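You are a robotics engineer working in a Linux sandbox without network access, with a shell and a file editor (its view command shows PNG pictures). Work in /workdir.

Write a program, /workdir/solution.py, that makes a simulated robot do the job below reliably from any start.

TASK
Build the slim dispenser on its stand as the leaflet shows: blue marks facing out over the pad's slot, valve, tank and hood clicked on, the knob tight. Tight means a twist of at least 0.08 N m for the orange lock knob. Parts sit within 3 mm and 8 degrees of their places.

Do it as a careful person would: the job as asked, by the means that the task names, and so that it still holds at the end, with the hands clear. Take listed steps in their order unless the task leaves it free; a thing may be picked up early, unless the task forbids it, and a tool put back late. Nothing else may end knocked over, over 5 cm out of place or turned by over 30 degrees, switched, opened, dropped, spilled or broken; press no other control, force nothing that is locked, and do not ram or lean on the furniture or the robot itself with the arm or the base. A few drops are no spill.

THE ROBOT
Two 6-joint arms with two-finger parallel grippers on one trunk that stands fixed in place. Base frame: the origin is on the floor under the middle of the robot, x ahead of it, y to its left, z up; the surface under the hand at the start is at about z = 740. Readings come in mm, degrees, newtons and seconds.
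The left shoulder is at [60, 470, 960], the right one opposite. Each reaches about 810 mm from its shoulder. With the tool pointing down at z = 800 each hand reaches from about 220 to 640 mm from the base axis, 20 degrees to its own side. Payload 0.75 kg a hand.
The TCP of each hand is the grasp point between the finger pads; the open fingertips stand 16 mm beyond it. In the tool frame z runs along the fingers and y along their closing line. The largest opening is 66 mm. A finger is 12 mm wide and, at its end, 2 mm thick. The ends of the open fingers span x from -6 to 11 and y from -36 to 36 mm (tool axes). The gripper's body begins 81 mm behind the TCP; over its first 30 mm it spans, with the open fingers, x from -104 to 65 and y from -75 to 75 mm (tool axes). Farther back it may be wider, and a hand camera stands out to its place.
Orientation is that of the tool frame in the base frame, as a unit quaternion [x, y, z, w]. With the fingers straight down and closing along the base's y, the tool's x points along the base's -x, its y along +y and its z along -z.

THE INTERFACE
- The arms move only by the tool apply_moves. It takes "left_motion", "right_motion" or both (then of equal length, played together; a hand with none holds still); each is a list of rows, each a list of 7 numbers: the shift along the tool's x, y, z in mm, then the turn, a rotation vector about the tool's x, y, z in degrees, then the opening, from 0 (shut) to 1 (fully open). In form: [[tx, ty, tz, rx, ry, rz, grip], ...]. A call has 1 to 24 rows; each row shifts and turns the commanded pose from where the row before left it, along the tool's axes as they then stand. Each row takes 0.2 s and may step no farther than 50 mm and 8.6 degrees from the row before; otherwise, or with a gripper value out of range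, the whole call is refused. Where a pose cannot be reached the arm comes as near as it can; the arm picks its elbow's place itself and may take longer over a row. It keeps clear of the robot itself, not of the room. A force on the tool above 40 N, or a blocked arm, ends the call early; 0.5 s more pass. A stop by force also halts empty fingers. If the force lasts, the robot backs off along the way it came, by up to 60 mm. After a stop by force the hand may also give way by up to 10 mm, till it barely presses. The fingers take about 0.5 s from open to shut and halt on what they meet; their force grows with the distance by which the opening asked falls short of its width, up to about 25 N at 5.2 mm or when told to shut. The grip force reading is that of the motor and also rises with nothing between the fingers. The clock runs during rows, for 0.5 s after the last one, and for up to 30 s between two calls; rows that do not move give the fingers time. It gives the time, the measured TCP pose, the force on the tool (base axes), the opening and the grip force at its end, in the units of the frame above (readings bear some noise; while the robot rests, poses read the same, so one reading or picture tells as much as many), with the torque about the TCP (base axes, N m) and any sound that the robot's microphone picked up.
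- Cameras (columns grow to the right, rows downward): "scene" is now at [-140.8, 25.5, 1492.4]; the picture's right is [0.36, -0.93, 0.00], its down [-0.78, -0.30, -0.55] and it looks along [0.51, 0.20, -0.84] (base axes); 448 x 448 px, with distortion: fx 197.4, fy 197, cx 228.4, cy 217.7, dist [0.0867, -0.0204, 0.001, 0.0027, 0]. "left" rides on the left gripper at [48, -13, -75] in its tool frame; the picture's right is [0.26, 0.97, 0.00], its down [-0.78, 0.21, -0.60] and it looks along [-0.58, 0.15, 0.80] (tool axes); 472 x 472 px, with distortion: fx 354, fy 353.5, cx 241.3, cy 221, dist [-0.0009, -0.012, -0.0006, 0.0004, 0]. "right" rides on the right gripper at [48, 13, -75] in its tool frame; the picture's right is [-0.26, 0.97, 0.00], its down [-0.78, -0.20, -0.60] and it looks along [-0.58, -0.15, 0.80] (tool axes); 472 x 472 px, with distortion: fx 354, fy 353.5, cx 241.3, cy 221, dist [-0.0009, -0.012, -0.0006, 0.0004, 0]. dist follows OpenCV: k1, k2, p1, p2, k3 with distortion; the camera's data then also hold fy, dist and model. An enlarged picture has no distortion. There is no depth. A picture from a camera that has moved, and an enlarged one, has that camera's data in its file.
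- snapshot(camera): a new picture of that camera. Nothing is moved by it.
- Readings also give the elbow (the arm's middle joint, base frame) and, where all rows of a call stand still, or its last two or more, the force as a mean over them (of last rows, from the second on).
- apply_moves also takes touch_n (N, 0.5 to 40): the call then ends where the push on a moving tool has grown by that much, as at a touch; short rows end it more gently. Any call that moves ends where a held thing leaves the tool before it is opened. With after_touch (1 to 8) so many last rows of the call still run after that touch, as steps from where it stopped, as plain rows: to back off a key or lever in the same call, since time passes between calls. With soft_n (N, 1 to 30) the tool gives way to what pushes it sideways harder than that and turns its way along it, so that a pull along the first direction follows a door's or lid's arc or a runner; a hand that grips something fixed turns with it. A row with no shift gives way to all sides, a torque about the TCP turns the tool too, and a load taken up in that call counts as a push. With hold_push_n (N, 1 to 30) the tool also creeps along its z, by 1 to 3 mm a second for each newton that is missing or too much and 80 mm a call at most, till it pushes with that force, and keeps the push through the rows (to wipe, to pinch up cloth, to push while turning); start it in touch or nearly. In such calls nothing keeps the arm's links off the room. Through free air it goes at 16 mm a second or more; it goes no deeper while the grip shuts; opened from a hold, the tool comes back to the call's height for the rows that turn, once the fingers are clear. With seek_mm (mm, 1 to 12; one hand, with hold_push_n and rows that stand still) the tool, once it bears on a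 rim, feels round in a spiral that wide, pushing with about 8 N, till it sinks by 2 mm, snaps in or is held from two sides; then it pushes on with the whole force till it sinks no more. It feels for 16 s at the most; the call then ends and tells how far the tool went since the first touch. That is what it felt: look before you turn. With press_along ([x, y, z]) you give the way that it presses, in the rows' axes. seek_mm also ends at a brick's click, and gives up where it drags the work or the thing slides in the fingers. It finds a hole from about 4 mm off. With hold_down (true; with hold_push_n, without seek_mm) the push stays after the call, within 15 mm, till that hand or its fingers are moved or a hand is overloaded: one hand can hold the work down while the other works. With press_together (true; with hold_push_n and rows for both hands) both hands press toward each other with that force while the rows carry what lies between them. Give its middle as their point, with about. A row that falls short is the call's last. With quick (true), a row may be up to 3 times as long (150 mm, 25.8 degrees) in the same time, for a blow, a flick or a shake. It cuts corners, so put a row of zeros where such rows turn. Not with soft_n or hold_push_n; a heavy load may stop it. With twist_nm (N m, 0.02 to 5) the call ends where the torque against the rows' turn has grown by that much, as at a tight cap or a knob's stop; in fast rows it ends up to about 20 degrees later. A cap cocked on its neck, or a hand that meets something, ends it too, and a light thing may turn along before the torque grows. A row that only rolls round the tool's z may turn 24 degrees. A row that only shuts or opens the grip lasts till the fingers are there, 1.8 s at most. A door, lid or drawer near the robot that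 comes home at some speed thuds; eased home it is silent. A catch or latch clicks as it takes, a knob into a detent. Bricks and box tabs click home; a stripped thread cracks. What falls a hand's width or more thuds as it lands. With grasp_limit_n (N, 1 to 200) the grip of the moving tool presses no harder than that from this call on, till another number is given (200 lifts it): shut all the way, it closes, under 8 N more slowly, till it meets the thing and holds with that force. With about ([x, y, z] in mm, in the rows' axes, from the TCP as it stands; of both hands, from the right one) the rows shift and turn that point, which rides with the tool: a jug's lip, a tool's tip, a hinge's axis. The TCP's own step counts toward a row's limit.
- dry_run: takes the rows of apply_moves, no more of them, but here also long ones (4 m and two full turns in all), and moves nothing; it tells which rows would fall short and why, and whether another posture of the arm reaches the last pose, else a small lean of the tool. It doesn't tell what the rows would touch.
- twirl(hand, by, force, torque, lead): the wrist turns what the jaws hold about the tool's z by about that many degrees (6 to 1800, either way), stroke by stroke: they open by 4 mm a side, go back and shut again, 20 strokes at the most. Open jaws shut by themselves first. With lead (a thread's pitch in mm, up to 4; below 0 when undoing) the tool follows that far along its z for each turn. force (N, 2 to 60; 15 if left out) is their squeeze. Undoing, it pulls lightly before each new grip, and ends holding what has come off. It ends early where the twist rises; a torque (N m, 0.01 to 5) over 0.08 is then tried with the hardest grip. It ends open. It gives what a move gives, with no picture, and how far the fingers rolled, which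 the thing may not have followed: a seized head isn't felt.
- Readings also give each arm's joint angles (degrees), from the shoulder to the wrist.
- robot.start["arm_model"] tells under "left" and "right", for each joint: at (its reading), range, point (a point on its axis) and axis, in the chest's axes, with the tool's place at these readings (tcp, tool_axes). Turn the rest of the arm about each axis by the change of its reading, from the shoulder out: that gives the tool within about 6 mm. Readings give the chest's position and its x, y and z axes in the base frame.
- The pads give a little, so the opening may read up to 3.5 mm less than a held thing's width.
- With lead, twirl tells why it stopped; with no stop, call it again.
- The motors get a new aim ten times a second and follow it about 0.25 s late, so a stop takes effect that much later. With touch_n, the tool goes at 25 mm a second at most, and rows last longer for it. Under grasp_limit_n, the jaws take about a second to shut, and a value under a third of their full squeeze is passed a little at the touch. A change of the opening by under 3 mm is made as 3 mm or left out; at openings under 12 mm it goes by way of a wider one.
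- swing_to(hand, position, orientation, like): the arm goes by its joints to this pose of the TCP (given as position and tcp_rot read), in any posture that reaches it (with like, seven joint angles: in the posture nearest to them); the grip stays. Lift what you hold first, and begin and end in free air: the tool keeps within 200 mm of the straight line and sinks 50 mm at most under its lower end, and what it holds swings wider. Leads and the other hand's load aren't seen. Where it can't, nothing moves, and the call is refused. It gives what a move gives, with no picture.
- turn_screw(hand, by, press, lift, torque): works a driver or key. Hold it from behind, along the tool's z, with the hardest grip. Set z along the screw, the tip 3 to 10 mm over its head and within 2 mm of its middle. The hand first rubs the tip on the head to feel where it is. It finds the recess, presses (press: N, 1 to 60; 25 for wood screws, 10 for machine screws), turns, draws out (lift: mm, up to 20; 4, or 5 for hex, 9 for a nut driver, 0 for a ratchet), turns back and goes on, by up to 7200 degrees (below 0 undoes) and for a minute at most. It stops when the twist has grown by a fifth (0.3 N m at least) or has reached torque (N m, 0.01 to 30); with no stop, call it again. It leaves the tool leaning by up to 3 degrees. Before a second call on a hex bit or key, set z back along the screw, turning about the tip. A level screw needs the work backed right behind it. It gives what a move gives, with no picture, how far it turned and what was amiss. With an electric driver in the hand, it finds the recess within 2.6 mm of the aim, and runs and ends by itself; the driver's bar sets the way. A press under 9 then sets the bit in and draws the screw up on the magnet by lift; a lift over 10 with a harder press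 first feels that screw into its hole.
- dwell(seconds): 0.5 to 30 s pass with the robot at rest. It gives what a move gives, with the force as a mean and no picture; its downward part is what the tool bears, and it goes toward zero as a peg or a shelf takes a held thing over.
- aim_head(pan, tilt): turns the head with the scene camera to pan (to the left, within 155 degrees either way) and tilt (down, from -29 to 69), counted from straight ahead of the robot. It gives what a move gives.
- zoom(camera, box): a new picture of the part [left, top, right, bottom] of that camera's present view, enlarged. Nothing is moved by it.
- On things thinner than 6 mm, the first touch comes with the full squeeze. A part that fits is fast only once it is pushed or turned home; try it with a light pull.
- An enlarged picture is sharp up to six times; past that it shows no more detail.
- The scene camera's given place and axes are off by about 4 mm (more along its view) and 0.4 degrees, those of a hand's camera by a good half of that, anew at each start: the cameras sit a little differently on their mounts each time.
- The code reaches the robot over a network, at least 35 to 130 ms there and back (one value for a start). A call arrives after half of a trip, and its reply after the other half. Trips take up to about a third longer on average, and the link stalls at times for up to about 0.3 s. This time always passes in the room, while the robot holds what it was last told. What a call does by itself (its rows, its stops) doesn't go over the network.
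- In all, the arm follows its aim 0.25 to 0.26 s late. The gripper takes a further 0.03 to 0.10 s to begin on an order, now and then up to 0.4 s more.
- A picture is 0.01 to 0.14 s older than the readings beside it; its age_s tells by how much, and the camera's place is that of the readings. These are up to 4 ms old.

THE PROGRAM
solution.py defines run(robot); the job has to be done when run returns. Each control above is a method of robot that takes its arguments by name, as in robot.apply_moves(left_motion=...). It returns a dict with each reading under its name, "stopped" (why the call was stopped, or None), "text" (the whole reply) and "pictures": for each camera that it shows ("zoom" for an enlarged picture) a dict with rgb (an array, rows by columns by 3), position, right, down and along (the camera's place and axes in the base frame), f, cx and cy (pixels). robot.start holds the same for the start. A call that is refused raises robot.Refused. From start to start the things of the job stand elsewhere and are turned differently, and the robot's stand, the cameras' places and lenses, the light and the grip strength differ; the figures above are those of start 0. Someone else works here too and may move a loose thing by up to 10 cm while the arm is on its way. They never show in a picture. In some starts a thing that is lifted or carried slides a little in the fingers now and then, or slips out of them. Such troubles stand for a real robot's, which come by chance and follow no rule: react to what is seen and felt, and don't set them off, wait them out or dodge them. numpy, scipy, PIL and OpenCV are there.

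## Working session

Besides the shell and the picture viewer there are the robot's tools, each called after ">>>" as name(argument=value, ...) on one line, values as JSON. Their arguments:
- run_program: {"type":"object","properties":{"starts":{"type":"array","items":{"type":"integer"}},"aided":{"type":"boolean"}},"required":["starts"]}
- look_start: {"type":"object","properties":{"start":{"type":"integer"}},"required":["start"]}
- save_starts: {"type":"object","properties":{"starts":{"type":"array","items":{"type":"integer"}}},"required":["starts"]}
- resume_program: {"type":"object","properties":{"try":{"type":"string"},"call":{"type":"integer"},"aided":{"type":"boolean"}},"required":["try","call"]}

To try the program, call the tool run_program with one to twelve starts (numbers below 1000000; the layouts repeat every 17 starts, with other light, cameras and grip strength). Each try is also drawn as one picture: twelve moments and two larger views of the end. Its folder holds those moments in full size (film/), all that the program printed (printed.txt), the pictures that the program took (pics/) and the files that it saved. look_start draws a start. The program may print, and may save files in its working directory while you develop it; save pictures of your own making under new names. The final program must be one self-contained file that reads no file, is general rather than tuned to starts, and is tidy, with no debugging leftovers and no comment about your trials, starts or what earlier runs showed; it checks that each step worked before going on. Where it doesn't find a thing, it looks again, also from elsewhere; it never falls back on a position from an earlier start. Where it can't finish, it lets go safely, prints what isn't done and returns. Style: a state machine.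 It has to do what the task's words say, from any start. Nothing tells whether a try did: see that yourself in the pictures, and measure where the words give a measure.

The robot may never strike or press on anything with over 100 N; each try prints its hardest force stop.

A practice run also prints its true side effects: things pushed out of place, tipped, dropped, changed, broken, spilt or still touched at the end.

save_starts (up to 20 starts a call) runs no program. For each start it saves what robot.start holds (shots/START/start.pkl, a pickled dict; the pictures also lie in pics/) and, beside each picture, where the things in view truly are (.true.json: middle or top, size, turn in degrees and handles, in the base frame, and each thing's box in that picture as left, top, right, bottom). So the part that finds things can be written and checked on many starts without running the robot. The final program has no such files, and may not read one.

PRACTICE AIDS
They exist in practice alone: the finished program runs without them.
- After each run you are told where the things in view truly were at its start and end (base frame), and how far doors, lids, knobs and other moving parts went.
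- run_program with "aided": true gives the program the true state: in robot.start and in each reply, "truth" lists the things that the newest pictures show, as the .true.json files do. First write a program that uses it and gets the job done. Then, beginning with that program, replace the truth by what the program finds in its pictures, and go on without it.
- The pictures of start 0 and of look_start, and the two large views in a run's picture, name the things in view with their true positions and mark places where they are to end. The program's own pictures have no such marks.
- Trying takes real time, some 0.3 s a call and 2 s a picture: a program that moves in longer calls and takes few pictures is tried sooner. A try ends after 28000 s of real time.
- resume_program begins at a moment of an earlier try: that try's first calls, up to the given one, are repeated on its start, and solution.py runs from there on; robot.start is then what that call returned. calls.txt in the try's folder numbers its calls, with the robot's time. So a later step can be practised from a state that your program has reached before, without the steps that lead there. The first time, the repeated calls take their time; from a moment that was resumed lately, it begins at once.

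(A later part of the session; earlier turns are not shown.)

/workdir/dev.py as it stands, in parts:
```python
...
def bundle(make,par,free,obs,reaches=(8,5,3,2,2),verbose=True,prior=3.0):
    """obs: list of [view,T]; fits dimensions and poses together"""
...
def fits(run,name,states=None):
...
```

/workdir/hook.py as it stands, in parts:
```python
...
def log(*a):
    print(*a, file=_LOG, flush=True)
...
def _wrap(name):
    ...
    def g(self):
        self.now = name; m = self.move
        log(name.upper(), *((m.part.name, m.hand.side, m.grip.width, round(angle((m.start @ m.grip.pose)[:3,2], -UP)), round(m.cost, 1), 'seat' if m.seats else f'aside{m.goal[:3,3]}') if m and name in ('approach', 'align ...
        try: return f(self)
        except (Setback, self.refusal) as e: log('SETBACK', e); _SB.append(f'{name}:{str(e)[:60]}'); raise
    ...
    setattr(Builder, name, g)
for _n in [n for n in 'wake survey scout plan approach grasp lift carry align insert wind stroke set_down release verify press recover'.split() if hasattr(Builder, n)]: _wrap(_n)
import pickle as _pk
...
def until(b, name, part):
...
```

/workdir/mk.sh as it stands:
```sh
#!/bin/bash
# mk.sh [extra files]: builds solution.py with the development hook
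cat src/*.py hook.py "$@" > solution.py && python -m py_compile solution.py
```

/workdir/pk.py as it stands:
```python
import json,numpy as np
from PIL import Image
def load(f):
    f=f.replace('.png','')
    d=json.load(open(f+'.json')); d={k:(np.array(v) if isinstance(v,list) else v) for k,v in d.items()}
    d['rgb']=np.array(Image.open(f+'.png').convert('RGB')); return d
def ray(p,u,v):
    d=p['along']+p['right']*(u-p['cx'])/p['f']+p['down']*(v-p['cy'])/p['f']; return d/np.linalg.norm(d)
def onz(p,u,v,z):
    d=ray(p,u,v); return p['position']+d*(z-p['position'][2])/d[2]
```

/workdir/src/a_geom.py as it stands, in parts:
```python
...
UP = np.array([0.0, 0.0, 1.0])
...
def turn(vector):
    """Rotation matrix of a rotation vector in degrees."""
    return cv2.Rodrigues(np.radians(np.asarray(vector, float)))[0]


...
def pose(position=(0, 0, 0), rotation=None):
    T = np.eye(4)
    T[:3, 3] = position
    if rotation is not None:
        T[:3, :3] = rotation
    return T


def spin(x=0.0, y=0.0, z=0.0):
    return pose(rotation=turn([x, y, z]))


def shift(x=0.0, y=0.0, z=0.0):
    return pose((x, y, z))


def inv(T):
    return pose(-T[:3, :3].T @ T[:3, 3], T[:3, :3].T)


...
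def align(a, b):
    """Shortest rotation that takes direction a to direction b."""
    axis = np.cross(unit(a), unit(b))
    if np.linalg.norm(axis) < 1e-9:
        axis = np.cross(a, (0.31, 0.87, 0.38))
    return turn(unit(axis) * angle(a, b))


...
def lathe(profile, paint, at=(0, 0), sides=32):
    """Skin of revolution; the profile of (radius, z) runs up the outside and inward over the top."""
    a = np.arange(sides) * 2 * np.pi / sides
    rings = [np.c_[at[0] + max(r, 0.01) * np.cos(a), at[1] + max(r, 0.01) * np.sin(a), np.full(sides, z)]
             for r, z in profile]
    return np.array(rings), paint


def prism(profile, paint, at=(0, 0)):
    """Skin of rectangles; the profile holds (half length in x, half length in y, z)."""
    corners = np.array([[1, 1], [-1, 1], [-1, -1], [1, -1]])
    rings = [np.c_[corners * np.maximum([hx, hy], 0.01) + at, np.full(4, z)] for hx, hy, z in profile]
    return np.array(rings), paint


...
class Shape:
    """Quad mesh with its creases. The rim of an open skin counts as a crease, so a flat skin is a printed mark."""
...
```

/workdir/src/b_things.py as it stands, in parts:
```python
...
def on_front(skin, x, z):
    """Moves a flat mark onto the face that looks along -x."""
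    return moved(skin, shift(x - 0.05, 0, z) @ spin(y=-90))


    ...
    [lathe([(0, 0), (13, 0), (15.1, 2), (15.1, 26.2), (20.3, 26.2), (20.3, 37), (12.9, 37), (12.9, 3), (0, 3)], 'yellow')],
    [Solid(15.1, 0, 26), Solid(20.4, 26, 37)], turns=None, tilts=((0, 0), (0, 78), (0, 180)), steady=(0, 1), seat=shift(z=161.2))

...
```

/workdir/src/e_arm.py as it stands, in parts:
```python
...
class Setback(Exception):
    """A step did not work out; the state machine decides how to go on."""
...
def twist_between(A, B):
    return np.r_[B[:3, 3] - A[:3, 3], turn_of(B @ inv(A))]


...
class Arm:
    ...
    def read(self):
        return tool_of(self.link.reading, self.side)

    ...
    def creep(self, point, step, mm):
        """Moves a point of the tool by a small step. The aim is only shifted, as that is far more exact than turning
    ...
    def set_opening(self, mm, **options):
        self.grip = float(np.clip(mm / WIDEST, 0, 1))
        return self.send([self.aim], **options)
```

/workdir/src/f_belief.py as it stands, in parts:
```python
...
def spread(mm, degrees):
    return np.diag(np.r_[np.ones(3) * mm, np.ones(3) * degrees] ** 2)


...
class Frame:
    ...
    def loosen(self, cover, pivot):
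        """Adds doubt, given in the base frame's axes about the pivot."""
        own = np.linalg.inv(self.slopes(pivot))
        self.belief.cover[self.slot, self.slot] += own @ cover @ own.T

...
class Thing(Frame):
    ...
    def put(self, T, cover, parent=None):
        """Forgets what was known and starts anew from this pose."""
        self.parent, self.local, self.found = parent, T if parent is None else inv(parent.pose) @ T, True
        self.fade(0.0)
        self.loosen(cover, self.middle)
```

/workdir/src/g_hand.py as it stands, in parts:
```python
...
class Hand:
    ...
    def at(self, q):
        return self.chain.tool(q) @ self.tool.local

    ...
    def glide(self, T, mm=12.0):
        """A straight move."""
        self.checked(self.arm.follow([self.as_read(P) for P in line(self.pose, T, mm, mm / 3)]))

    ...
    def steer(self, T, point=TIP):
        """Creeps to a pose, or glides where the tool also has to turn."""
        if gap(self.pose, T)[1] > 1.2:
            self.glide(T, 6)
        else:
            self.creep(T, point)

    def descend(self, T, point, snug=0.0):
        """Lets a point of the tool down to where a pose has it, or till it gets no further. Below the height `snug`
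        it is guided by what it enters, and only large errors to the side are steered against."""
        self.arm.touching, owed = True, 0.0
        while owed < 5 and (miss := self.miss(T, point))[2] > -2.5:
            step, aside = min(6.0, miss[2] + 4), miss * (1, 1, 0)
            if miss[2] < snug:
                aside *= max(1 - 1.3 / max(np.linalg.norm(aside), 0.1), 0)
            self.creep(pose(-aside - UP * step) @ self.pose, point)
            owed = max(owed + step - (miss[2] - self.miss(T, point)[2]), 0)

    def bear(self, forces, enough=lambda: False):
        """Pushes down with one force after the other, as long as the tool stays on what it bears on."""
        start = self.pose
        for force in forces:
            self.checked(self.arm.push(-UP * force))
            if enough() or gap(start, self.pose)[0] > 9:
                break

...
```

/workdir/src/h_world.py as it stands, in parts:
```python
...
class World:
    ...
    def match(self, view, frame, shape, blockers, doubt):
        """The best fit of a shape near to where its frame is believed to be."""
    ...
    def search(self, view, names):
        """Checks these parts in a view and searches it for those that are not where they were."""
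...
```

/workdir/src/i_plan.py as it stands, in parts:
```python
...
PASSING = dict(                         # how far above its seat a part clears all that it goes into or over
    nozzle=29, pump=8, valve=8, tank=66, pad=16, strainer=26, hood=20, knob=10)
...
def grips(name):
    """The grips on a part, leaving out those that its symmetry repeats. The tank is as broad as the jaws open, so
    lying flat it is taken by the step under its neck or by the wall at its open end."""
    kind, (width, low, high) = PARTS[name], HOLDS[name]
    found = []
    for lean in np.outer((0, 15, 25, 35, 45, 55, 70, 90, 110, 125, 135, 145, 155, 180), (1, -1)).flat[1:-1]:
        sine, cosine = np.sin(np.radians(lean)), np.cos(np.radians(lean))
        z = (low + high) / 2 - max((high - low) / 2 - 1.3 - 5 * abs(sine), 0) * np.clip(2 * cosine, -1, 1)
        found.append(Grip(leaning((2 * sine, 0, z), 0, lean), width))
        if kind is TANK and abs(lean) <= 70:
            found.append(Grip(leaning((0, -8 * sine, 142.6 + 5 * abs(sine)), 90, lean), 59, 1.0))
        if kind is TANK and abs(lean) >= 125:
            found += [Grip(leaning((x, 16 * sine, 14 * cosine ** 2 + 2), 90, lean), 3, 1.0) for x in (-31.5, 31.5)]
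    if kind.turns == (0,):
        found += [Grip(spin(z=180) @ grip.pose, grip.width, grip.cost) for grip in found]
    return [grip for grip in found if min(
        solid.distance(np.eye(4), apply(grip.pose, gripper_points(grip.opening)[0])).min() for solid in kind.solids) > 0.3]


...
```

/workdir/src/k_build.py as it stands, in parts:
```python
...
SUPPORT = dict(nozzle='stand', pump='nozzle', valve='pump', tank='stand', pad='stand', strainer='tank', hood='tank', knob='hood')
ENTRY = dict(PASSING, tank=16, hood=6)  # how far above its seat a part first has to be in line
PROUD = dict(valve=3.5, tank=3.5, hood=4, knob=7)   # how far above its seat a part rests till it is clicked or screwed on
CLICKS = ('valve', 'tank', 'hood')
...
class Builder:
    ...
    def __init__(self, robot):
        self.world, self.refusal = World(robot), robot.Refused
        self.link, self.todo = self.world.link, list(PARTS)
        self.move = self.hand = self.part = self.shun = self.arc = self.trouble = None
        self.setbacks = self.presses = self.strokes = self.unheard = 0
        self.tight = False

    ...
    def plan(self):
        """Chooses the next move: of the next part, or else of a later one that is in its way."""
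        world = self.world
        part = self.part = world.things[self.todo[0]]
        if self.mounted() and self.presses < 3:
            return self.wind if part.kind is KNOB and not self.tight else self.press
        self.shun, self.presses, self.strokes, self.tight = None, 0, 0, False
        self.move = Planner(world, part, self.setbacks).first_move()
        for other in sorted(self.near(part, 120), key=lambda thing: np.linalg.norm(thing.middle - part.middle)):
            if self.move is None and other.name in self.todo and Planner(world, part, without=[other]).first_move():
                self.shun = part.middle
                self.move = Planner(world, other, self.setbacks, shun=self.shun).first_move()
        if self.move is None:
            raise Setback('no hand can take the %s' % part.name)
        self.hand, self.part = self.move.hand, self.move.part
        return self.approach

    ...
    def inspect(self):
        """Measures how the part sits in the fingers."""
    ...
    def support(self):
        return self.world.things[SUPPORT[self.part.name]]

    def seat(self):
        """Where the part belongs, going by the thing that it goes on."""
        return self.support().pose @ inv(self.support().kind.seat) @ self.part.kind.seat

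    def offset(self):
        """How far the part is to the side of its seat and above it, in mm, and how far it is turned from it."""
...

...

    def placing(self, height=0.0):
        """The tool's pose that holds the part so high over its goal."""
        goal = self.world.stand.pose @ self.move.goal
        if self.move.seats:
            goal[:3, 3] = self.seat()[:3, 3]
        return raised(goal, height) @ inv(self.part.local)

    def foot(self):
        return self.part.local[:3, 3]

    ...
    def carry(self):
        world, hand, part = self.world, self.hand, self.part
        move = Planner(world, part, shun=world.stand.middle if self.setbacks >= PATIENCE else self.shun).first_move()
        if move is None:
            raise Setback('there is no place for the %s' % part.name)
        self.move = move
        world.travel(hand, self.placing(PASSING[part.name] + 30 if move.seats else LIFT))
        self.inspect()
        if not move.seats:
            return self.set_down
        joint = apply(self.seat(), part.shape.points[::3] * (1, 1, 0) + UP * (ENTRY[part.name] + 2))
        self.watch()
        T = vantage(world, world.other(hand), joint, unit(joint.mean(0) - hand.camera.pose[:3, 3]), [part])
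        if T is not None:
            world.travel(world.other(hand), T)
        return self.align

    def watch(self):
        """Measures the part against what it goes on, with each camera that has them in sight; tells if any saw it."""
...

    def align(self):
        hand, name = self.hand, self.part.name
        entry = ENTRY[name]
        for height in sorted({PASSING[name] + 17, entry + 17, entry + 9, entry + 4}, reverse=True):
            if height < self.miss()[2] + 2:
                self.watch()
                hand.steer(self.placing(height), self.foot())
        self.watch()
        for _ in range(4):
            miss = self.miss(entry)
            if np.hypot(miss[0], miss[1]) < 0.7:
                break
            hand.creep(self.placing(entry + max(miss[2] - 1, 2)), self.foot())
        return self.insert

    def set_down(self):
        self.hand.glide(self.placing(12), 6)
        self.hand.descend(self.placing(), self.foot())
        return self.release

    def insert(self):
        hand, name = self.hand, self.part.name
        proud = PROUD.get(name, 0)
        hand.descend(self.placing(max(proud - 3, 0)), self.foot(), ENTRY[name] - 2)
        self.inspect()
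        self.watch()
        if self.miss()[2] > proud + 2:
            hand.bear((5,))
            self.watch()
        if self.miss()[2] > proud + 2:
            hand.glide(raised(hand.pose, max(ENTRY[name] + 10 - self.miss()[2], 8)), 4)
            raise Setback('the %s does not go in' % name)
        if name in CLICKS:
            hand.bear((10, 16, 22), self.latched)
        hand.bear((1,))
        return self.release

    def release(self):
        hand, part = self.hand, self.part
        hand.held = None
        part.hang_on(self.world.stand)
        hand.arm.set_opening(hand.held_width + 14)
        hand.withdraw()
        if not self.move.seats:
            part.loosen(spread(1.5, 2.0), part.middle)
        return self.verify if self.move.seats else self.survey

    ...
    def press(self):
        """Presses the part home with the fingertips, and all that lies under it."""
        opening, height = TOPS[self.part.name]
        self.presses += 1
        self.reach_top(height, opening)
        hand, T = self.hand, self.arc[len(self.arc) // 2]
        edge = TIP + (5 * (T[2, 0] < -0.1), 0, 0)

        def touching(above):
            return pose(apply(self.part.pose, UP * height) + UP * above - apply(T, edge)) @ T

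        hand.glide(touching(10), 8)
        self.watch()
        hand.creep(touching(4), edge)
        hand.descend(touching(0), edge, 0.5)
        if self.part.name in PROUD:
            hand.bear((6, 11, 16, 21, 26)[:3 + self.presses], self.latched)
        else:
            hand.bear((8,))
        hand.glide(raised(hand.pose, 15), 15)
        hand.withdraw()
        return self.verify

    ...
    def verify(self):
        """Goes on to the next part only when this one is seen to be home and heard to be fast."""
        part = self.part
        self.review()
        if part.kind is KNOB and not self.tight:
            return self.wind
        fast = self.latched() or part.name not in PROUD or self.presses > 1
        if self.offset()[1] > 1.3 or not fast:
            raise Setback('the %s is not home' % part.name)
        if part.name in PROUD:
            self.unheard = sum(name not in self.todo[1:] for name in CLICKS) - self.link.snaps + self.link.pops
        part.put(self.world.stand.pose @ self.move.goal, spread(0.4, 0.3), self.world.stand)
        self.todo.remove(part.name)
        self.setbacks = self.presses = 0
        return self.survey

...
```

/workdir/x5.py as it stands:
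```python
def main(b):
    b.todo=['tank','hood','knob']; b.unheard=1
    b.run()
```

```bash
cd /workdir && cat > ed.py <<'EOF'
def sub(path, old, new):
    path='/workdir/'+(path if '.' in path else __import__('glob').glob('/workdir/src/'+path+'*')[0][9:])
    s=open(path).read(); assert s.count(old)==1,(path,old[:60],s.count(old)); open(path,'w').write(s.replace(old,new))
def cut(path, start, end, new):
    """replaces from start up to (not including) end"""
    path='/workdir/'+(path if '.' in path else __import__('glob').glob('/workdir/src/'+path+'*')[0][9:])
    s=open(path).read(); assert s.count(start)==1,(path,start,s.count(start)); i=s.index(start); j=s.index(end,i+1) if end else len(s); open(path,'w').write(s[:i]+new+s[j:])
EOF
python - <<'EOF'
from ed import *
sub('b','seat=shift(z=161.2)','seat=shift(z=160.6)')
cut('g','    def descend(self','    def bear(','''    def descend(self, T, point, rim=0.0):
        """Lets a point of the tool down to where a pose has it, or till it gets no further. The steps are short round
        the height of the rim; below that the tool is guided, and only large errors to the side are steered against."""
        self.arm.touching, owed = True, 0.0
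        for _ in range(24):
            miss = self.miss(T, point)
            if miss[2] < -1.5 or owed > (2 if miss[2] < rim + 1 else 6):
                break
            step, aside = np.clip(abs(miss[2] - rim) - 1.5, 1.5, np.clip(miss[2] + 1, 1.5, 5)), miss * (1, 1, 0)
            if miss[2] < rim - 1:
                aside *= max(1 - 1.3 / max(np.linalg.norm(aside), 0.1), 0)
            self.creep(pose(-aside - UP * step) @ self.pose, point)
            owed = max(0.8 * owed + step - (miss[2] - self.miss(T, point)[2]) - 0.15 * step, 0)

''')
sub('k',"ENTRY = dict(PASSING, tank=16, hood=6)  # how far above its seat a part first has to be in line\nPROUD = dict(valve=3.5, tank=3.5, hood=4, knob=7)   # how far above its seat a part rests till it is clicked or screwed on",
"RIM = dict(PASSING, tank=9, hood=6)     # how far above its seat a part meets the rim that it goes into or over\nPROUD = dict(valve=1.5, tank=2, hood=1.5, knob=6.7)     # and how far it rests till it is clicked or screwed on")
cut('k','    def placing(self','    def foot(','''    def placing(self, height=0.0):
        """The tool's pose that holds the part so high over its goal. After misses, the aim circles round the seat."""
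        under = self.support() if self.move.seats else self.world.stand
        dither = turn(UP * 137 * self.pecks)[0] * np.clip(0.25 * (self.pecks - 2), 0, 0.9)
        return pose(dither + UP * height) @ under.pose @ inv(under.kind.seat) @ self.move.goal @ inv(self.part.local)

''')
cut('k','    def align(self','    def release(','''    def align(self):
        """Brings the part down to just over the rim, in line with it. The hood has next to no play."""
        hand, name = self.hand, self.part.name
        rim = RIM[name]
        for height in sorted({PASSING[name] + 17, rim + 17, rim + 10}, reverse=True):
            if height < self.miss()[2] + 2:
                self.watch()
                hand.steer(self.placing(height), self.foot())
        for _ in range(3):
            self.watch()
            error = twist_between(hand.pose, self.placing())[3:]
            if np.linalg.norm(error) < 1.5 and (name != 'hood' or abs(error[2]) < 0.4):
                break
            hand.glide(self.placing(rim + 8), 6)
        hand.creep(self.placing(rim + 4), self.foot())
        self.watch()
        for _ in range(4):
            miss = self.miss(rim)
            if np.hypot(miss[0], miss[1]) < 0.7:
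                break
            hand.creep(self.placing(rim + max(miss[2] - 0.5, 2)), self.foot())
        return self.insert

    def set_down(self):
        self.hand.glide(self.placing(12), 6)
        self.hand.descend(self.placing(), self.foot())
        return self.release

    def insert(self):
        """Lowers the part onto its seat. Where it lands on the rim instead, it is lifted off for another go."""
        hand, name = self.hand, self.part.name
        before, proud = self.miss()[2], PROUD.get(name, 0)
        hand.descend(self.placing(proud), self.foot(), RIM[name] - proud)
        hand.bear((4,))
        self.support().loosen(spread(0.3, 0.1), self.support().middle)
        self.inspect()
        self.watch()
        _, height, turned = self.offset()
        if height < proud + 1.8 and turned < 4:
            return self.click if name in CLICKS else self.release
        hand.bear((0,))
        if height < min(before - 1.5, RIM[name] - 1.5):
            return self.insert
        hand.creep(self.placing(max(RIM[name] + 5, height + 4)), self.foot())
        hand.arm.touching = False
        self.pecks += 1
        if self.pecks % 6 == 0:
            raise Setback('the %s does not go in' % name)
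        return self.align

    def click(self):
        self.hand.bear((10, 16, 22), self.latched)
        self.hand.bear((1,))
        return self.release

''')
sub('k',"(ENTRY[part.name] + 2)","(RIM[part.name] + 2)")
sub('k',"self.setbacks = self.presses = self.strokes = self.unheard = 0","self.setbacks = self.pecks = self.presses = self.strokes = self.unheard = 0")
sub('k',"self.shun, self.presses, self.strokes, self.tight = None, 0, 0, False","self.shun, self.pecks, self.presses, self.strokes, self.tight = None, 0, 0, 0, False")
sub('k',"part.put(self.world.stand.pose @ self.move.goal, spread","part.put(self.world.stand.pose @ part.kind.seat, spread")
sub('k',"hand.descend(touching(0), edge, 0.5)","hand.descend(touching(0), edge)")
sub('hook.py',"align insert wind","align insert click wind")
sub('hook.py',"('stroke', 'press', 'verify', 'release')","('stroke', 'press', 'verify', 'release', 'insert', 'click')")
EOF
cat > x6.py <<'EOF'
def main(b):
    b.todo=['tank','hood']; b.unheard=1
    until(b,'insert','hood')
    hand=b.hand; foot=b.foot(); st=b.insert; n=0
    while n<8:
        st=st()
        if st==b.click:
            n+=1; log('SAY in after pecks',b.pecks,np.array(b.offset())); b.pecks=0
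            hand.bear((0,)); hand.creep(b.placing(6),foot); hand.creep(b.placing(12),foot); hand.arm.touching=False
            hand.glide(b.placing(45)@spin(z=2)); b.inspect(); st=b.align
    hand.arm.set_opening(0)
EOF
./mk.sh x6.py
```

```text
(no output)
```

>>> run_program(starts=[9], aided=true)

```text
start 9: the program ran to its end; ended at 413 s after 514 calls; force stops 0; side effects: sd hood is still touched; picture: runs/030_start9/film.png
truly, at the start (base frame, mm): white nozzle middle [439.0, -43.0, 760.0], turned -172.0 degrees; blue pump middle [375.0, -150.0, 784.0], turned -90.0 degrees; grey push pad middle [485.0, -105.0, 775.0], turned -90.0 degrees; yellow strainer middle [313.0, -133.0, 758.0], turned -160.0 degrees; red valve middle [375.0, -200.0, 776.0], turned -90.0 degrees; dispenser tank body middle [320.0, 21.0, 768.0], turned -67.0 degrees; tank hood middle [427.0, 175.0, 757.0], turned 107.0 degrees; orange lock knob middle [347.0, 181.0, 747.0], turned 20.0 degrees; dispenser leaflet middle [654.0, -47.0, 873.0], turned -88.0 degrees
truly, at the end (base frame, mm): white nozzle middle [439.0, -43.0, 760.0], turned -172.0 degrees; blue pump middle [375.0, -150.0, 784.0], turned -90.0 degrees; grey push pad middle [485.0, -105.0, 775.0], turned -90.0 degrees; yellow strainer middle [313.0, -133.0, 758.0], turned -160.0 degrees; red valve middle [375.0, -200.0, 776.0], turned -90.0 degrees; dispenser tank body middle [470.0, 40.0, 852.0], turned -91.0 degrees; tank hood middle [469.0, 40.0, 980.0], turned 88.0 degrees; orange lock knob middle [347.0, 181.0, 747.0], turned 20.0 degrees; dispenser leaflet middle [654.0, -47.0, 873.0], turned -88.0 degrees; light switch rocker middle [835.0, -100.0, 1193.0], turned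 to 7.0 degrees (shut -7.0, open 7.0)
truly, parts that move: light switch rocker turns from -7 (shut) to 7 (open) degrees: 7 at the start, 7 to 7 on the way, 7 at the end
SETBACKS | grasp:the fingers missed the tank
```

```bash
cd /workdir && grep "SAY\|heard\|^INSERT" runs/030_start9/log.txt | sed 's/  */ /g; s/\[ /[/g; s/cpu.*//; s/at\[.*F\[/F[/' | cut -c1-130 | tr '\n' ';'; echo; awk '/^INSERT hood/{n++} n>=2&&n<=3' runs/030_start9/log.txt | grep -v "None\|tank s=" | sed 's/  */ /g; s/\[ /[/g; s/ s=.*seat/ seat/' | cut -c1-120 | head -60
```

```text
INSERT tank [0.3 13.3 0.3] 0 0 ; t90 r4 F[0.5 3.8 20.4] w58.2 heard: snap;INSERT hood [0.4 9.8 0.7] 1 0 ;SAY in after pecks 0 [0.2 2. 1.7];INSERT hood [0.1 9.6 1. ] 1 0 ; t168 l4 F[-0.1 2.5 3.8] w54.8 heard: pop;SAY in after pecks 0 [0.8 1.6 1.2]; t171 l1 F[-1. 1.2 -1.9] w54.8 heard: snap;INSERT hood [0.3 9. 0.5] 2 1 ;INSERT hood [0.7 11.5 0.1] 2 1 ;SAY in after pecks 1 [0.5 1.5 0.9];INSERT hood [0.6 7.3 0.8] 2 1 ;INSERT hood [0.5 8.9 0.3] 2 1 ;INSERT hood [0.6 9.1 0.3] 2 1 ;INSERT hood [0.5 9.6 0.3] 2 1 ;INSERT hood [0.3 11.3 0.7] 2 1 ;SAY in after pecks 4 [0.4 2.2 1.8];INSERT hood [1.1 10.6 0.9] 2 1 ;INSERT hood [0.6 11.1 0.6] 2 1 ;SAY in after pecks 1 [0.6 2.2 1.3];INSERT hood [0.5 10.1 0.3] 2 1 ;INSERT hood [0.7 8.6 0.9] 2 1 ;SAY in after pecks 1 [0.3 1.8 1.4];INSERT hood [0.6 13.2 0.6] 2 1 ;SAY in after pecks 0 [0.5 1.7 0.4];INSERT hood [0.4 9.7 0.8] 2 1 ;SAY in after pecks 0 [0.5 1.6 0.5];
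INSERT hood [0.1 9.6 1. ] 1 0 cpu29
 t163 l1 at[462.5 40.7 948.2] lag[-2. 0.1 -1. 0.1 -0.4 -0.1] F[1. -0.9 -0.3] w54.8 
 t164 l1 at[462.5 41.1 946.4] lag[-2.7 -0.5 -0.8 0.1 -0.4 -0.2] F[-0.2 -0.9 0.6] w54.8 
 t165 l1 at[462.7 40.7 946. ] lag[-2.9 0. -2.8 0.1 -0.2 -0.3] F[1.1 -0.7 0.3] w54.8 
 t166 l1 at[462.6 40.5 945.7] lag[-3.1 0.6 -3.2 0. 0.1 0. ] F[-0.6 -2.4 4.1] w54.8 
 t166 l1 at[462.6 40.4 945.7] lag[-3.5 1.2 -3.3 0. 0.3 0.1] F[1.7 -3.3 6.6] w54.8 
 t168 l4 at[461.9 41.7 940.9] lag[-2.4 1.6 -9.8 0.7 0.9 -0. ] F[-0.1 2.5 3.8] w54.8 heard: pop
 61 True hood seat[-0.9 1. 1.6] [0.8 -0.1 -0.3] inhand[-0.2 -0.1 0.6] [-0.3 -0.4 -0. ]
 62 True hood seat[-0.8 1. 1.6] [0.8 -0.1 -0.3] inhand[-0.2 -0. 0.6] [-0.3 -0.5 -0. ]
 63 True hood seat[-0.8 1.1 1.7] [0.9 -0.1 -0.2] inhand[-0.3 -0. 0.6] [-0.4 -0.5 -0. ]
SAY in after pecks 0 [0.8 1.6 1.2]
 t170 l4 at[462.4 40.9 941.6] lag[0.7 0.5 5.9 -0.3 -0.6 -0. ] F[1.3 -2.3 0.2] w54.8 
 t171 l1 at[462.3 42. 943.8] lag[1.8 -1.4 10.2 -0.7 -0.7 -0.4] F[-1. 1.2 -1.9] w54.8 heard: snap
 t172 l2 at[463. 40.7 952.2] lag[2.9 0.2 12. -0.8 -0.7 -0.3] F[-0.5 1.7 -2.9] w54.8 
 t173 l3 at[463.3 41.1 983.7] lag[2.1 0.9 18. -1.4 -1.2 -0. ] F[0.6 -0.4 -1.7] w54.8 
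 64 True hood seat[0.8 0.8 44.2] [0.7 -0.4 -1.9] inhand[-0.2 -0. 0.6] [-0.4 -0.5 -0.1]
ALIGN hood left 56.3 35 0.2 seat cpu30
 65 True hood seat[0.8 0.8 44.2] [0.7 -0.4 -1.9] inhand[-0.2 -0. 0.6] [-0.4 -0.5 -0.1]
 66 True hood seat[0.5 0.8 44.8] [0.5 -0.3 -1.9] inhand[-0.2 -0. 0.5] [-0.3 -0.5 -0.1]
 t175 l2 at[464. 40.7 978.3] lag[-2.8 -0.4 -5.7 0.5 0.1 -0.3] F[0. -1. 1.2] w54.8 
 67 True hood seat[1.3 0.1 39.6] [-0.5 -0.5 -0.3] inhand[-0.2 -0. 0.6] [-0.3 -0.5 -0.1]
 68 True hood seat[1.3 0.2 38.3] [-0.5 -0.4 -0.3] inhand[-0.2 -0. 0.6] [-0.3 -0.5 -0.1]
 t177 l4 at[462.2 41.3 963.1] lag[-2.6 -0.7 -6. 0.5 0.1 -0.3] F[-0.2 -1.2 0.6] w54.8 
 69 True hood seat[-0.5 0.6 23.2] [-0.5 -0.4 -0.5] inhand[-0.2 -0. 0.6] [-0.3 -0.5 -0.1]
 70 True hood seat[-0.4 0.7 23.3] [-0.2 -0.4 -0.5] inhand[-0.2 -0. 0.6] [-0.3 -0.5 -0. ]
 t179 l2 at[462.4 41.1 955.7] lag[-2.8 -0.7 -6.2 0.5 0.1 -0.4] F[0.2 0.1 0.9] w54.8 
 71 True hood seat[-0.1 0.5 16. ] [-0.3 -0.4 -0.4] inhand[-0.2 -0. 0.6] [-0.3 -0.5 -0. ]
 72 True hood seat[-0.3 0.5 16.1] [-0.2 -0.4 -0.4] inhand[-0.2 -0. 0.6] [-0.3 -0.5 -0. ]
 t181 l2 at[462.1 41. 948.8] lag[-2.5 -0.5 -5.5 0.5 0.1 -0.3] F[0.4 -0.2 1.1] w54.8 
 73 True hood seat[-0.5 0.3 9.2] [-0.2 -0.4 -0.6] inhand[-0.2 -0. 0.6] [-0.3 -0.5 -0. ]
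 74 True hood seat[-0.5 0.3 8.8] [-0.1 -0.4 -0.6] inhand[-0.2 -0. 0.6] [-0.3 -0.5 -0. ]
INSERT hood [0.3 9. 0.5] 2 1 cpu33
 t182 l1 at[462.1 41.2 945.8] lag[-2.2 -1.1 -3.1 0.2 -0. -0.4] F[-0.9 1.5 0.2] w54.8 
 t183 l1 at[462.1 41.2 945.5] lag[-1.9 -1.6 -3.9 0.1 -0. -0.3] F[-1. 0.8 2.6] w54.8 
 t184 l1 at[462.5 40.7 945.6] lag[-2. -1.5 -5. 0.3 0.1 -0.3] F[-1.2 1.1 1.7] w54.8 
 t185 l4 at[462.4 40.7 945.3] lag[-4.4 3.2 -15.7 1.2 1.7 0.4] F[0. -1.9 11.8] w54.8 
 75 True hood seat[-0.2 0.1 5.3] [0.2 -0.1 -1. ] inhand[-0.2 -0. 0.6] [-0.3 -0.1 -0. ]
 76 True hood seat[-0.2 0.1 5.3] [0.2 -0.1 -1. ] inhand[-0.2 -0. 0.6] [-0.3 -0.1 -0. ]
 77 True hood seat[-0.1 -0.3 6.1] [0.2 -0.1 -0.9] inhand[-0.2 -0. 0.3] [-0.4 -0.1 0. ]
 t188 l4 at[462.2 40.8 945.6] lag[0.1 -0.3 5.4 -0.6 -0.6 -0.1] F[0.5 0.8 0.8] w54.8 
 t188 l2 at[461.9 40.2 950.2] lag[0.2 -1. 9.6 -0.5 -0.9 -0.3] F[-1.4 1.4 -2.4] w54.8 
ALIGN hood left 56.3 35 0.2 seat cpu34
 78 True hood seat[-0.7 -0.7 10.9] [0.3 0.2 -0.7] inhand[-0.2 -0. 0.4] [-0.3 -0.1 -0. ]
 79 True hood seat[-0.7 -0.7 11.1] [0.3 0.2 -0.7] inhand[-0.1 -0. 0.3] [-0.4 -0.1 0. ]
 t190 l1 at[462.5 42. 952.4] lag[0.8 2.8 11.7 -1. -0.8 0.7] F[3. -4.9 0. ] w54.8 
 80 True hood seat[0.1 0.8 13.3] [-0.1 -0.3 -0.8] inhand[-0.1 -0. 0.3] [-0.3 -0.1 0. ]
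 81 True hood seat[-0. 1. 12.9] [-0.1 -0.3 -0.7] inhand[-0.2 -0. 0.3] [-0.4 -0.1 0. ]
 t192 l1 at[462.7 42.3 952.1] lag[-1.8 -3.4 1.6 -0.2 -0.1 -0.2] F[-1.6 3. -1.1] w54.8 
 82 True hood seat[0.2 1.1 12.6] [-0.4 -0.3 -0.1] inhand[-0.2 -0. 0.4] [-0.3 -0.1 0. ]
 83 True hood seat[0.1 1.2 12.6] [-0.4 -0.3 -0.1] inhand[-0.2 -0. 0.3] [-0.3 -0.1 0. ]
 t194 l1 at[462.9 42.2 950.9] lag[-2. -4.2 0.3 -0.3 -0.1 -0.1] F[-2. 3.2 -0.3] w54.8 
 84 True hood seat[0.3 1.1 11.5] [-0.3 -0.3 -0.2] inhand[-0.2 -0. 0.4] [-0.3 -0. 0. ]
 85 True hood seat[0.2 1. 11.3] [-0.3 -0.3 -0.2] inhand[-0.2 -0. 0.4] [-0.3 -0. 0. ]
```

```bash
cd /workdir && for r in runs/02[1-9]* runs/030*; do grep -m1 "True tank.*inhand" $r/log.txt | sed 's/.*inhand/inhand/'; done; python - <<'EOF'
from dev import *
obs=[o for r in ('024','028','029','030') for o in fits(r,'tank',('approach','grasp'))[:5:2]]+[o for o in fits('030','tank',('align',)) if o[0].n in range(30,60)][:6]+[o for r in ('026',) for o in fits(r,'tank',('approach','grasp'))[:5:2]]
print(len(obs))
def make(p):
    return Shape([prism([(33,28,66),(33,28,p['sh']),(p['sx'],p['sy'],p['sh']),(p['sx'],p['sy'],p['st']),(0,0,p['st'])],'white'),
     prism([(0,0,63),(29.9,24.9,63),(29.9,24.9,0),(33,28,0),(33,28,66)],'dark'),
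     lathe([(p['r'],p['st']),(p['r'],p['rt']),(p['ri'],p['rt']),(16,p['rt']-2)],'white'),on_front(prism([(71,15.5,0),(0,0,0)],'blue'),-33,71)])
print(bundle(make,dict(sh=142,sx=29.5,sy=24.4,st=148,r=21,rt=151,ri=17),['sx','sy','st','r','rt','ri'],obs,reaches=(5,3,2,2)))
EOF
python - <<'EOF'
from ed import *
sub('i','142.6 + 5','143 + 5')
sub('k','self.pecks % 6','self.pecks % 8')
EOF
./mk.sh x5.py
```

```text
inhand[0.5 0.3 0.8] [-1.8 -1.7  0.2]
inhand[ 0.1  0.2 -0. ] [-1.6 -1.4 -0.3]
inhand[ 1.  -0.  -0.8] [-1.   0.  -0.7]
inhand[0.5 0.  0.1] [-0.4 -0.4 -0.4]
inhand[0.5 0.3 2.3] [-1.4 -0.6 -2.1]
inhand[ 1.1  0.2 -0.3] [-1.6 -1.8  0.1]
inhand[1.2 0.3 0.1] [-1.5  0.1 -1.4]
inhand[0.4 0.  0.9] [-0.2  1.2 -0.5]
inhand[ 0.8 -0.1  0.2] [ 0.3 -0.4 -0.9]
inhand[ 1.  -0.  -0.7] [-0.3 -0.5 -0.9]
21
sx=29.52±0.03 sy=24.55±0.05 st=148.08±0.02 r=21.09±0.04 rt=152.21±0.02 ri=17.90±0.08
scores [0.79 0.66 0.85 0.84 0.97 0.95 0.78 0.77 0.72 0.79 0.95 0.84 0.69 0.64 0.62 0.67 0.75 0.73 0.67 0.6  0.62]
{'sh': 142, 'sx': np.float64(29.524750625970334), 'sy': np.float64(24.54588126265006), 'st': np.float64(148.07630020558037), 'r': np.float64(21.093409583862936), 'rt': np.float64(152.21194169752954), 'ri': np.float64(17.895113718241358)}
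```

>>> run_program(starts=[9], aided=true)

```text
start 9: the program ran to its end; ended at 1505 s after 962 calls; force stops 0; side effects: none; picture: runs/031_start9/film.png
truly, at the start (base frame, mm): white nozzle middle [439.0, -43.0, 760.0], turned -172.0 degrees; blue pump middle [375.0, -150.0, 784.0], turned -90.0 degrees; grey push pad middle [485.0, -105.0, 775.0], turned -90.0 degrees; yellow strainer middle [313.0, -133.0, 758.0], turned -160.0 degrees; red valve middle [375.0, -200.0, 776.0], turned -90.0 degrees; dispenser tank body middle [320.0, 21.0, 768.0], turned -67.0 degrees; tank hood middle [427.0, 175.0, 757.0], turned 107.0 degrees; orange lock knob middle [347.0, 181.0, 747.0], turned 20.0 degrees; dispenser leaflet middle [654.0, -47.0, 873.0], turned -88.0 degrees
truly, at the end (base frame, mm): white nozzle middle [439.0, -43.0, 760.0], turned -172.0 degrees; blue pump middle [375.0, -150.0, 784.0], turned -90.0 degrees; grey push pad middle [485.0, -104.0, 775.0], turned -90.0 degrees; yellow strainer middle [313.0, -133.0, 758.0], turned -160.0 degrees; red valve middle [375.0, -200.0, 776.0], turned -90.0 degrees; dispenser tank body middle [534.0, -83.0, 775.0], turned -178.0 degrees; tank hood middle [538.0, -166.0, 773.0], turned 2.0 degrees; orange lock knob middle [538.0, -181.0, 773.0], turned -177.0 degrees; blue cartridge middle [450.0, 520.0, 772.0], turned -90.0 degrees; chrome push cap middle [490.0, 690.0, 861.0], turned -90.0 degrees
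truly, parts that move: light switch rocker turns from -7 (shut) to 7 (open) degrees: 7 at the start, 7 to 7 on the way, 7 at the end
Not fitted: knob; no hand can take the knob.
SETBACKS | stroke:the knob does not get tight | verify:the knob is not home | verify:the knob is not home | verify:the knob is not home | verify:the knob is not home | verify:the knob is not on its seat | plan:no hand can take the knob | plan:no hand can take the knob | plan:no hand can take the knob | plan:no hand can take the knob
```

```bash
cd /workdir && cat > kn.sh <<'EOF'
#!/bin/bash
# kn.sh run: the knob's strokes, one item each (height, pops, twist, width)
for r in runs/$1*; do echo "$r"; awk '/^INSERT knob/{f=1} f' $r/log.txt | python -c "
import sys,re
for l in sys.stdin:
    m=re.match(r'(STROKE|PRESS|VERIFY|RELEASE) knob \[(.*)\] (\d+) (\d+)',l)
    if m: a=m[2].split(); print(f'| {m[1][0] if m[1][0]!=\"S\" else \"\"}{a[1]}'+(f'/{a[0]}/{a[2]}' if m[1][0]!='S' else ''),end=' ')
    m=re.search(r' [lr](\d+) at.* w([\d.]+) M(\S+) (.*)',l)
    if m and float(m[2])<35 and int(m[1])>1: print('m'+m[3][-2:],'F' if 'twist' in m[4] else '','STOP' if 'stopped' in m[4] else '',end='')
    if 'heard' in l: print('<'+l.split('heard: ')[1].strip()+'>',end='')
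    if l.startswith('SETBACK'): print('!!'+l[8:50].strip(),end='')
print()" | sed 's/  */ /g' | cut -c1-${W:-1500}; done
EOF
chmod +x kn.sh; ./kn.sh 031; awk '/^STROKE/{n++} n==3' runs/031_start9/log.txt | sed 's/  */ /g; s/\[ /[/g' | cut -c1-170
```

```text
runs/031_start9
<pop>| R6.3/0.7/0.1 | V6.3/0.7/0.1 | 7.9 m04 <pop>| 7.6 m08 | 7.5 m07 | 7.1 m00 | 6.7 m06 | 6.4 m01 | 6. m08 | 5.7 m06 | 5.3 m08 | 5. m07 | 4.7 m06 | 4.4 m04 | 4.1 m08 | 3.6 m02 | 3.3 m06 | 3.2 m08 | 3. m07 | 2.8 m05 | 2.5 m09 | 2.3 m09 | 2.3 m09 | 2. m10 | 1.8 m10 | 1.9 m09 | 2. m11 F STOP| 2.1 m05 | 2.4 m08 | 2.6 m11 | 2.3 m09 | 2.1 m07 | 1.8 m08 | 1.7 m09 | 1.7 m09 | 1.6 m07 | 1.7 m02 STOP| 1.7 m13 | 1.7 m09 | 1.6 m11 | 1.5 m11 | 1.8 m07 | 1.9 m10 | 1.9 m06 | 1.6 m08 | 2. m07 | 2.1 m08 | 2.4 m10 | 2.1 m13 | 2.3 m11 | 1.8 m06 | 1.8 m04 F STOP!!the knob does not get tight| 1.5 m23 F m22 F | 0.8 m08 F STOP| V0.7/0.6/0.8 !!the knob is not home| P1.8/1.6/0.9 | V2.1/1.4/1.9 !!the knob is not home| P2.2/1.1/2.1 | V2.2/1.5/1.9 !!the knob is not home| P2.5/1.7/2.1 | V1.8/1.7/1.4 !!the knob is not home| R3.4/2.9/1.9 | V3.4/2.9/1.9 !!the knob is not on its seat!!no hand can take the knob!!no hand can take the knob!!no hand can take the knob!!no hand can take the knob
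STROKE knob [1.2 7.5 1.2] 2 2 cpu35
 72 True knob s=0.88 p=0.97 v=1.00 d=[-0.1 -0.1 -0.3 0.1 -0.2 -0.2] seat[-0.7 -0.1 7.8] [0.9 -0.5 -123.1]
 72 True hood s=0.89 p=0.79 v=0.51 d=[-0. -0. 0.1 0. -0.1 -0.4] seat[0.3 -0.1 0.7] [-0.3 0.4 -0.6]
 72 None stand 
 t241 l1 at[462.9 38.3 971.5] lag[-0.5 -2.5 -0.9 -0.3 -0.4 -0.1] F[-2.9 4.5 -1.5] w41.6 M-0.03 
 t242 l1 at[463. 38. 970.2] lag[-0.4 -2.5 -0.7 -0.4 -0.4 -0.2] F[-3.8 5.2 -1.6] w41.6 M-0.03 
 t244 l1 at[464.1 36.8 970.4] lag[-1.5 -1.3 -0.9 -0.4 -0. -0.2] F[-2.6 2.8 -0.8] w26.4 M-0.01 {'grasp_limit_n': 1.5} 
 t250 l24 at[472. 41.1 977.5] lag[2.2 1.1 1. -0.3 -0.3 -0.1] F[-4.9 3.2 -1.1] w26.4 M0.07 
 t250 l1 at[472.6 40.8 977.6] lag[1.6 1.4 0.9 -0. -0.4 0. ] F[-0.9 0.9 1. ] w42.2 M0.03 
 t256 l24 at[463.3 38.4 969.7] lag[-0.7 -1.8 1.5 -0.1 -0.1 -0.1] F[-3.2 5.3 -1.6] w42.2 M-0.05 
 t257 l1 at[463.2 37.6 969.8] lag[-0.5 -1.4 1. -0.3 -0. 0.2] F[-3.8 5.7 -1.6] w42.2 M-0.05 
```

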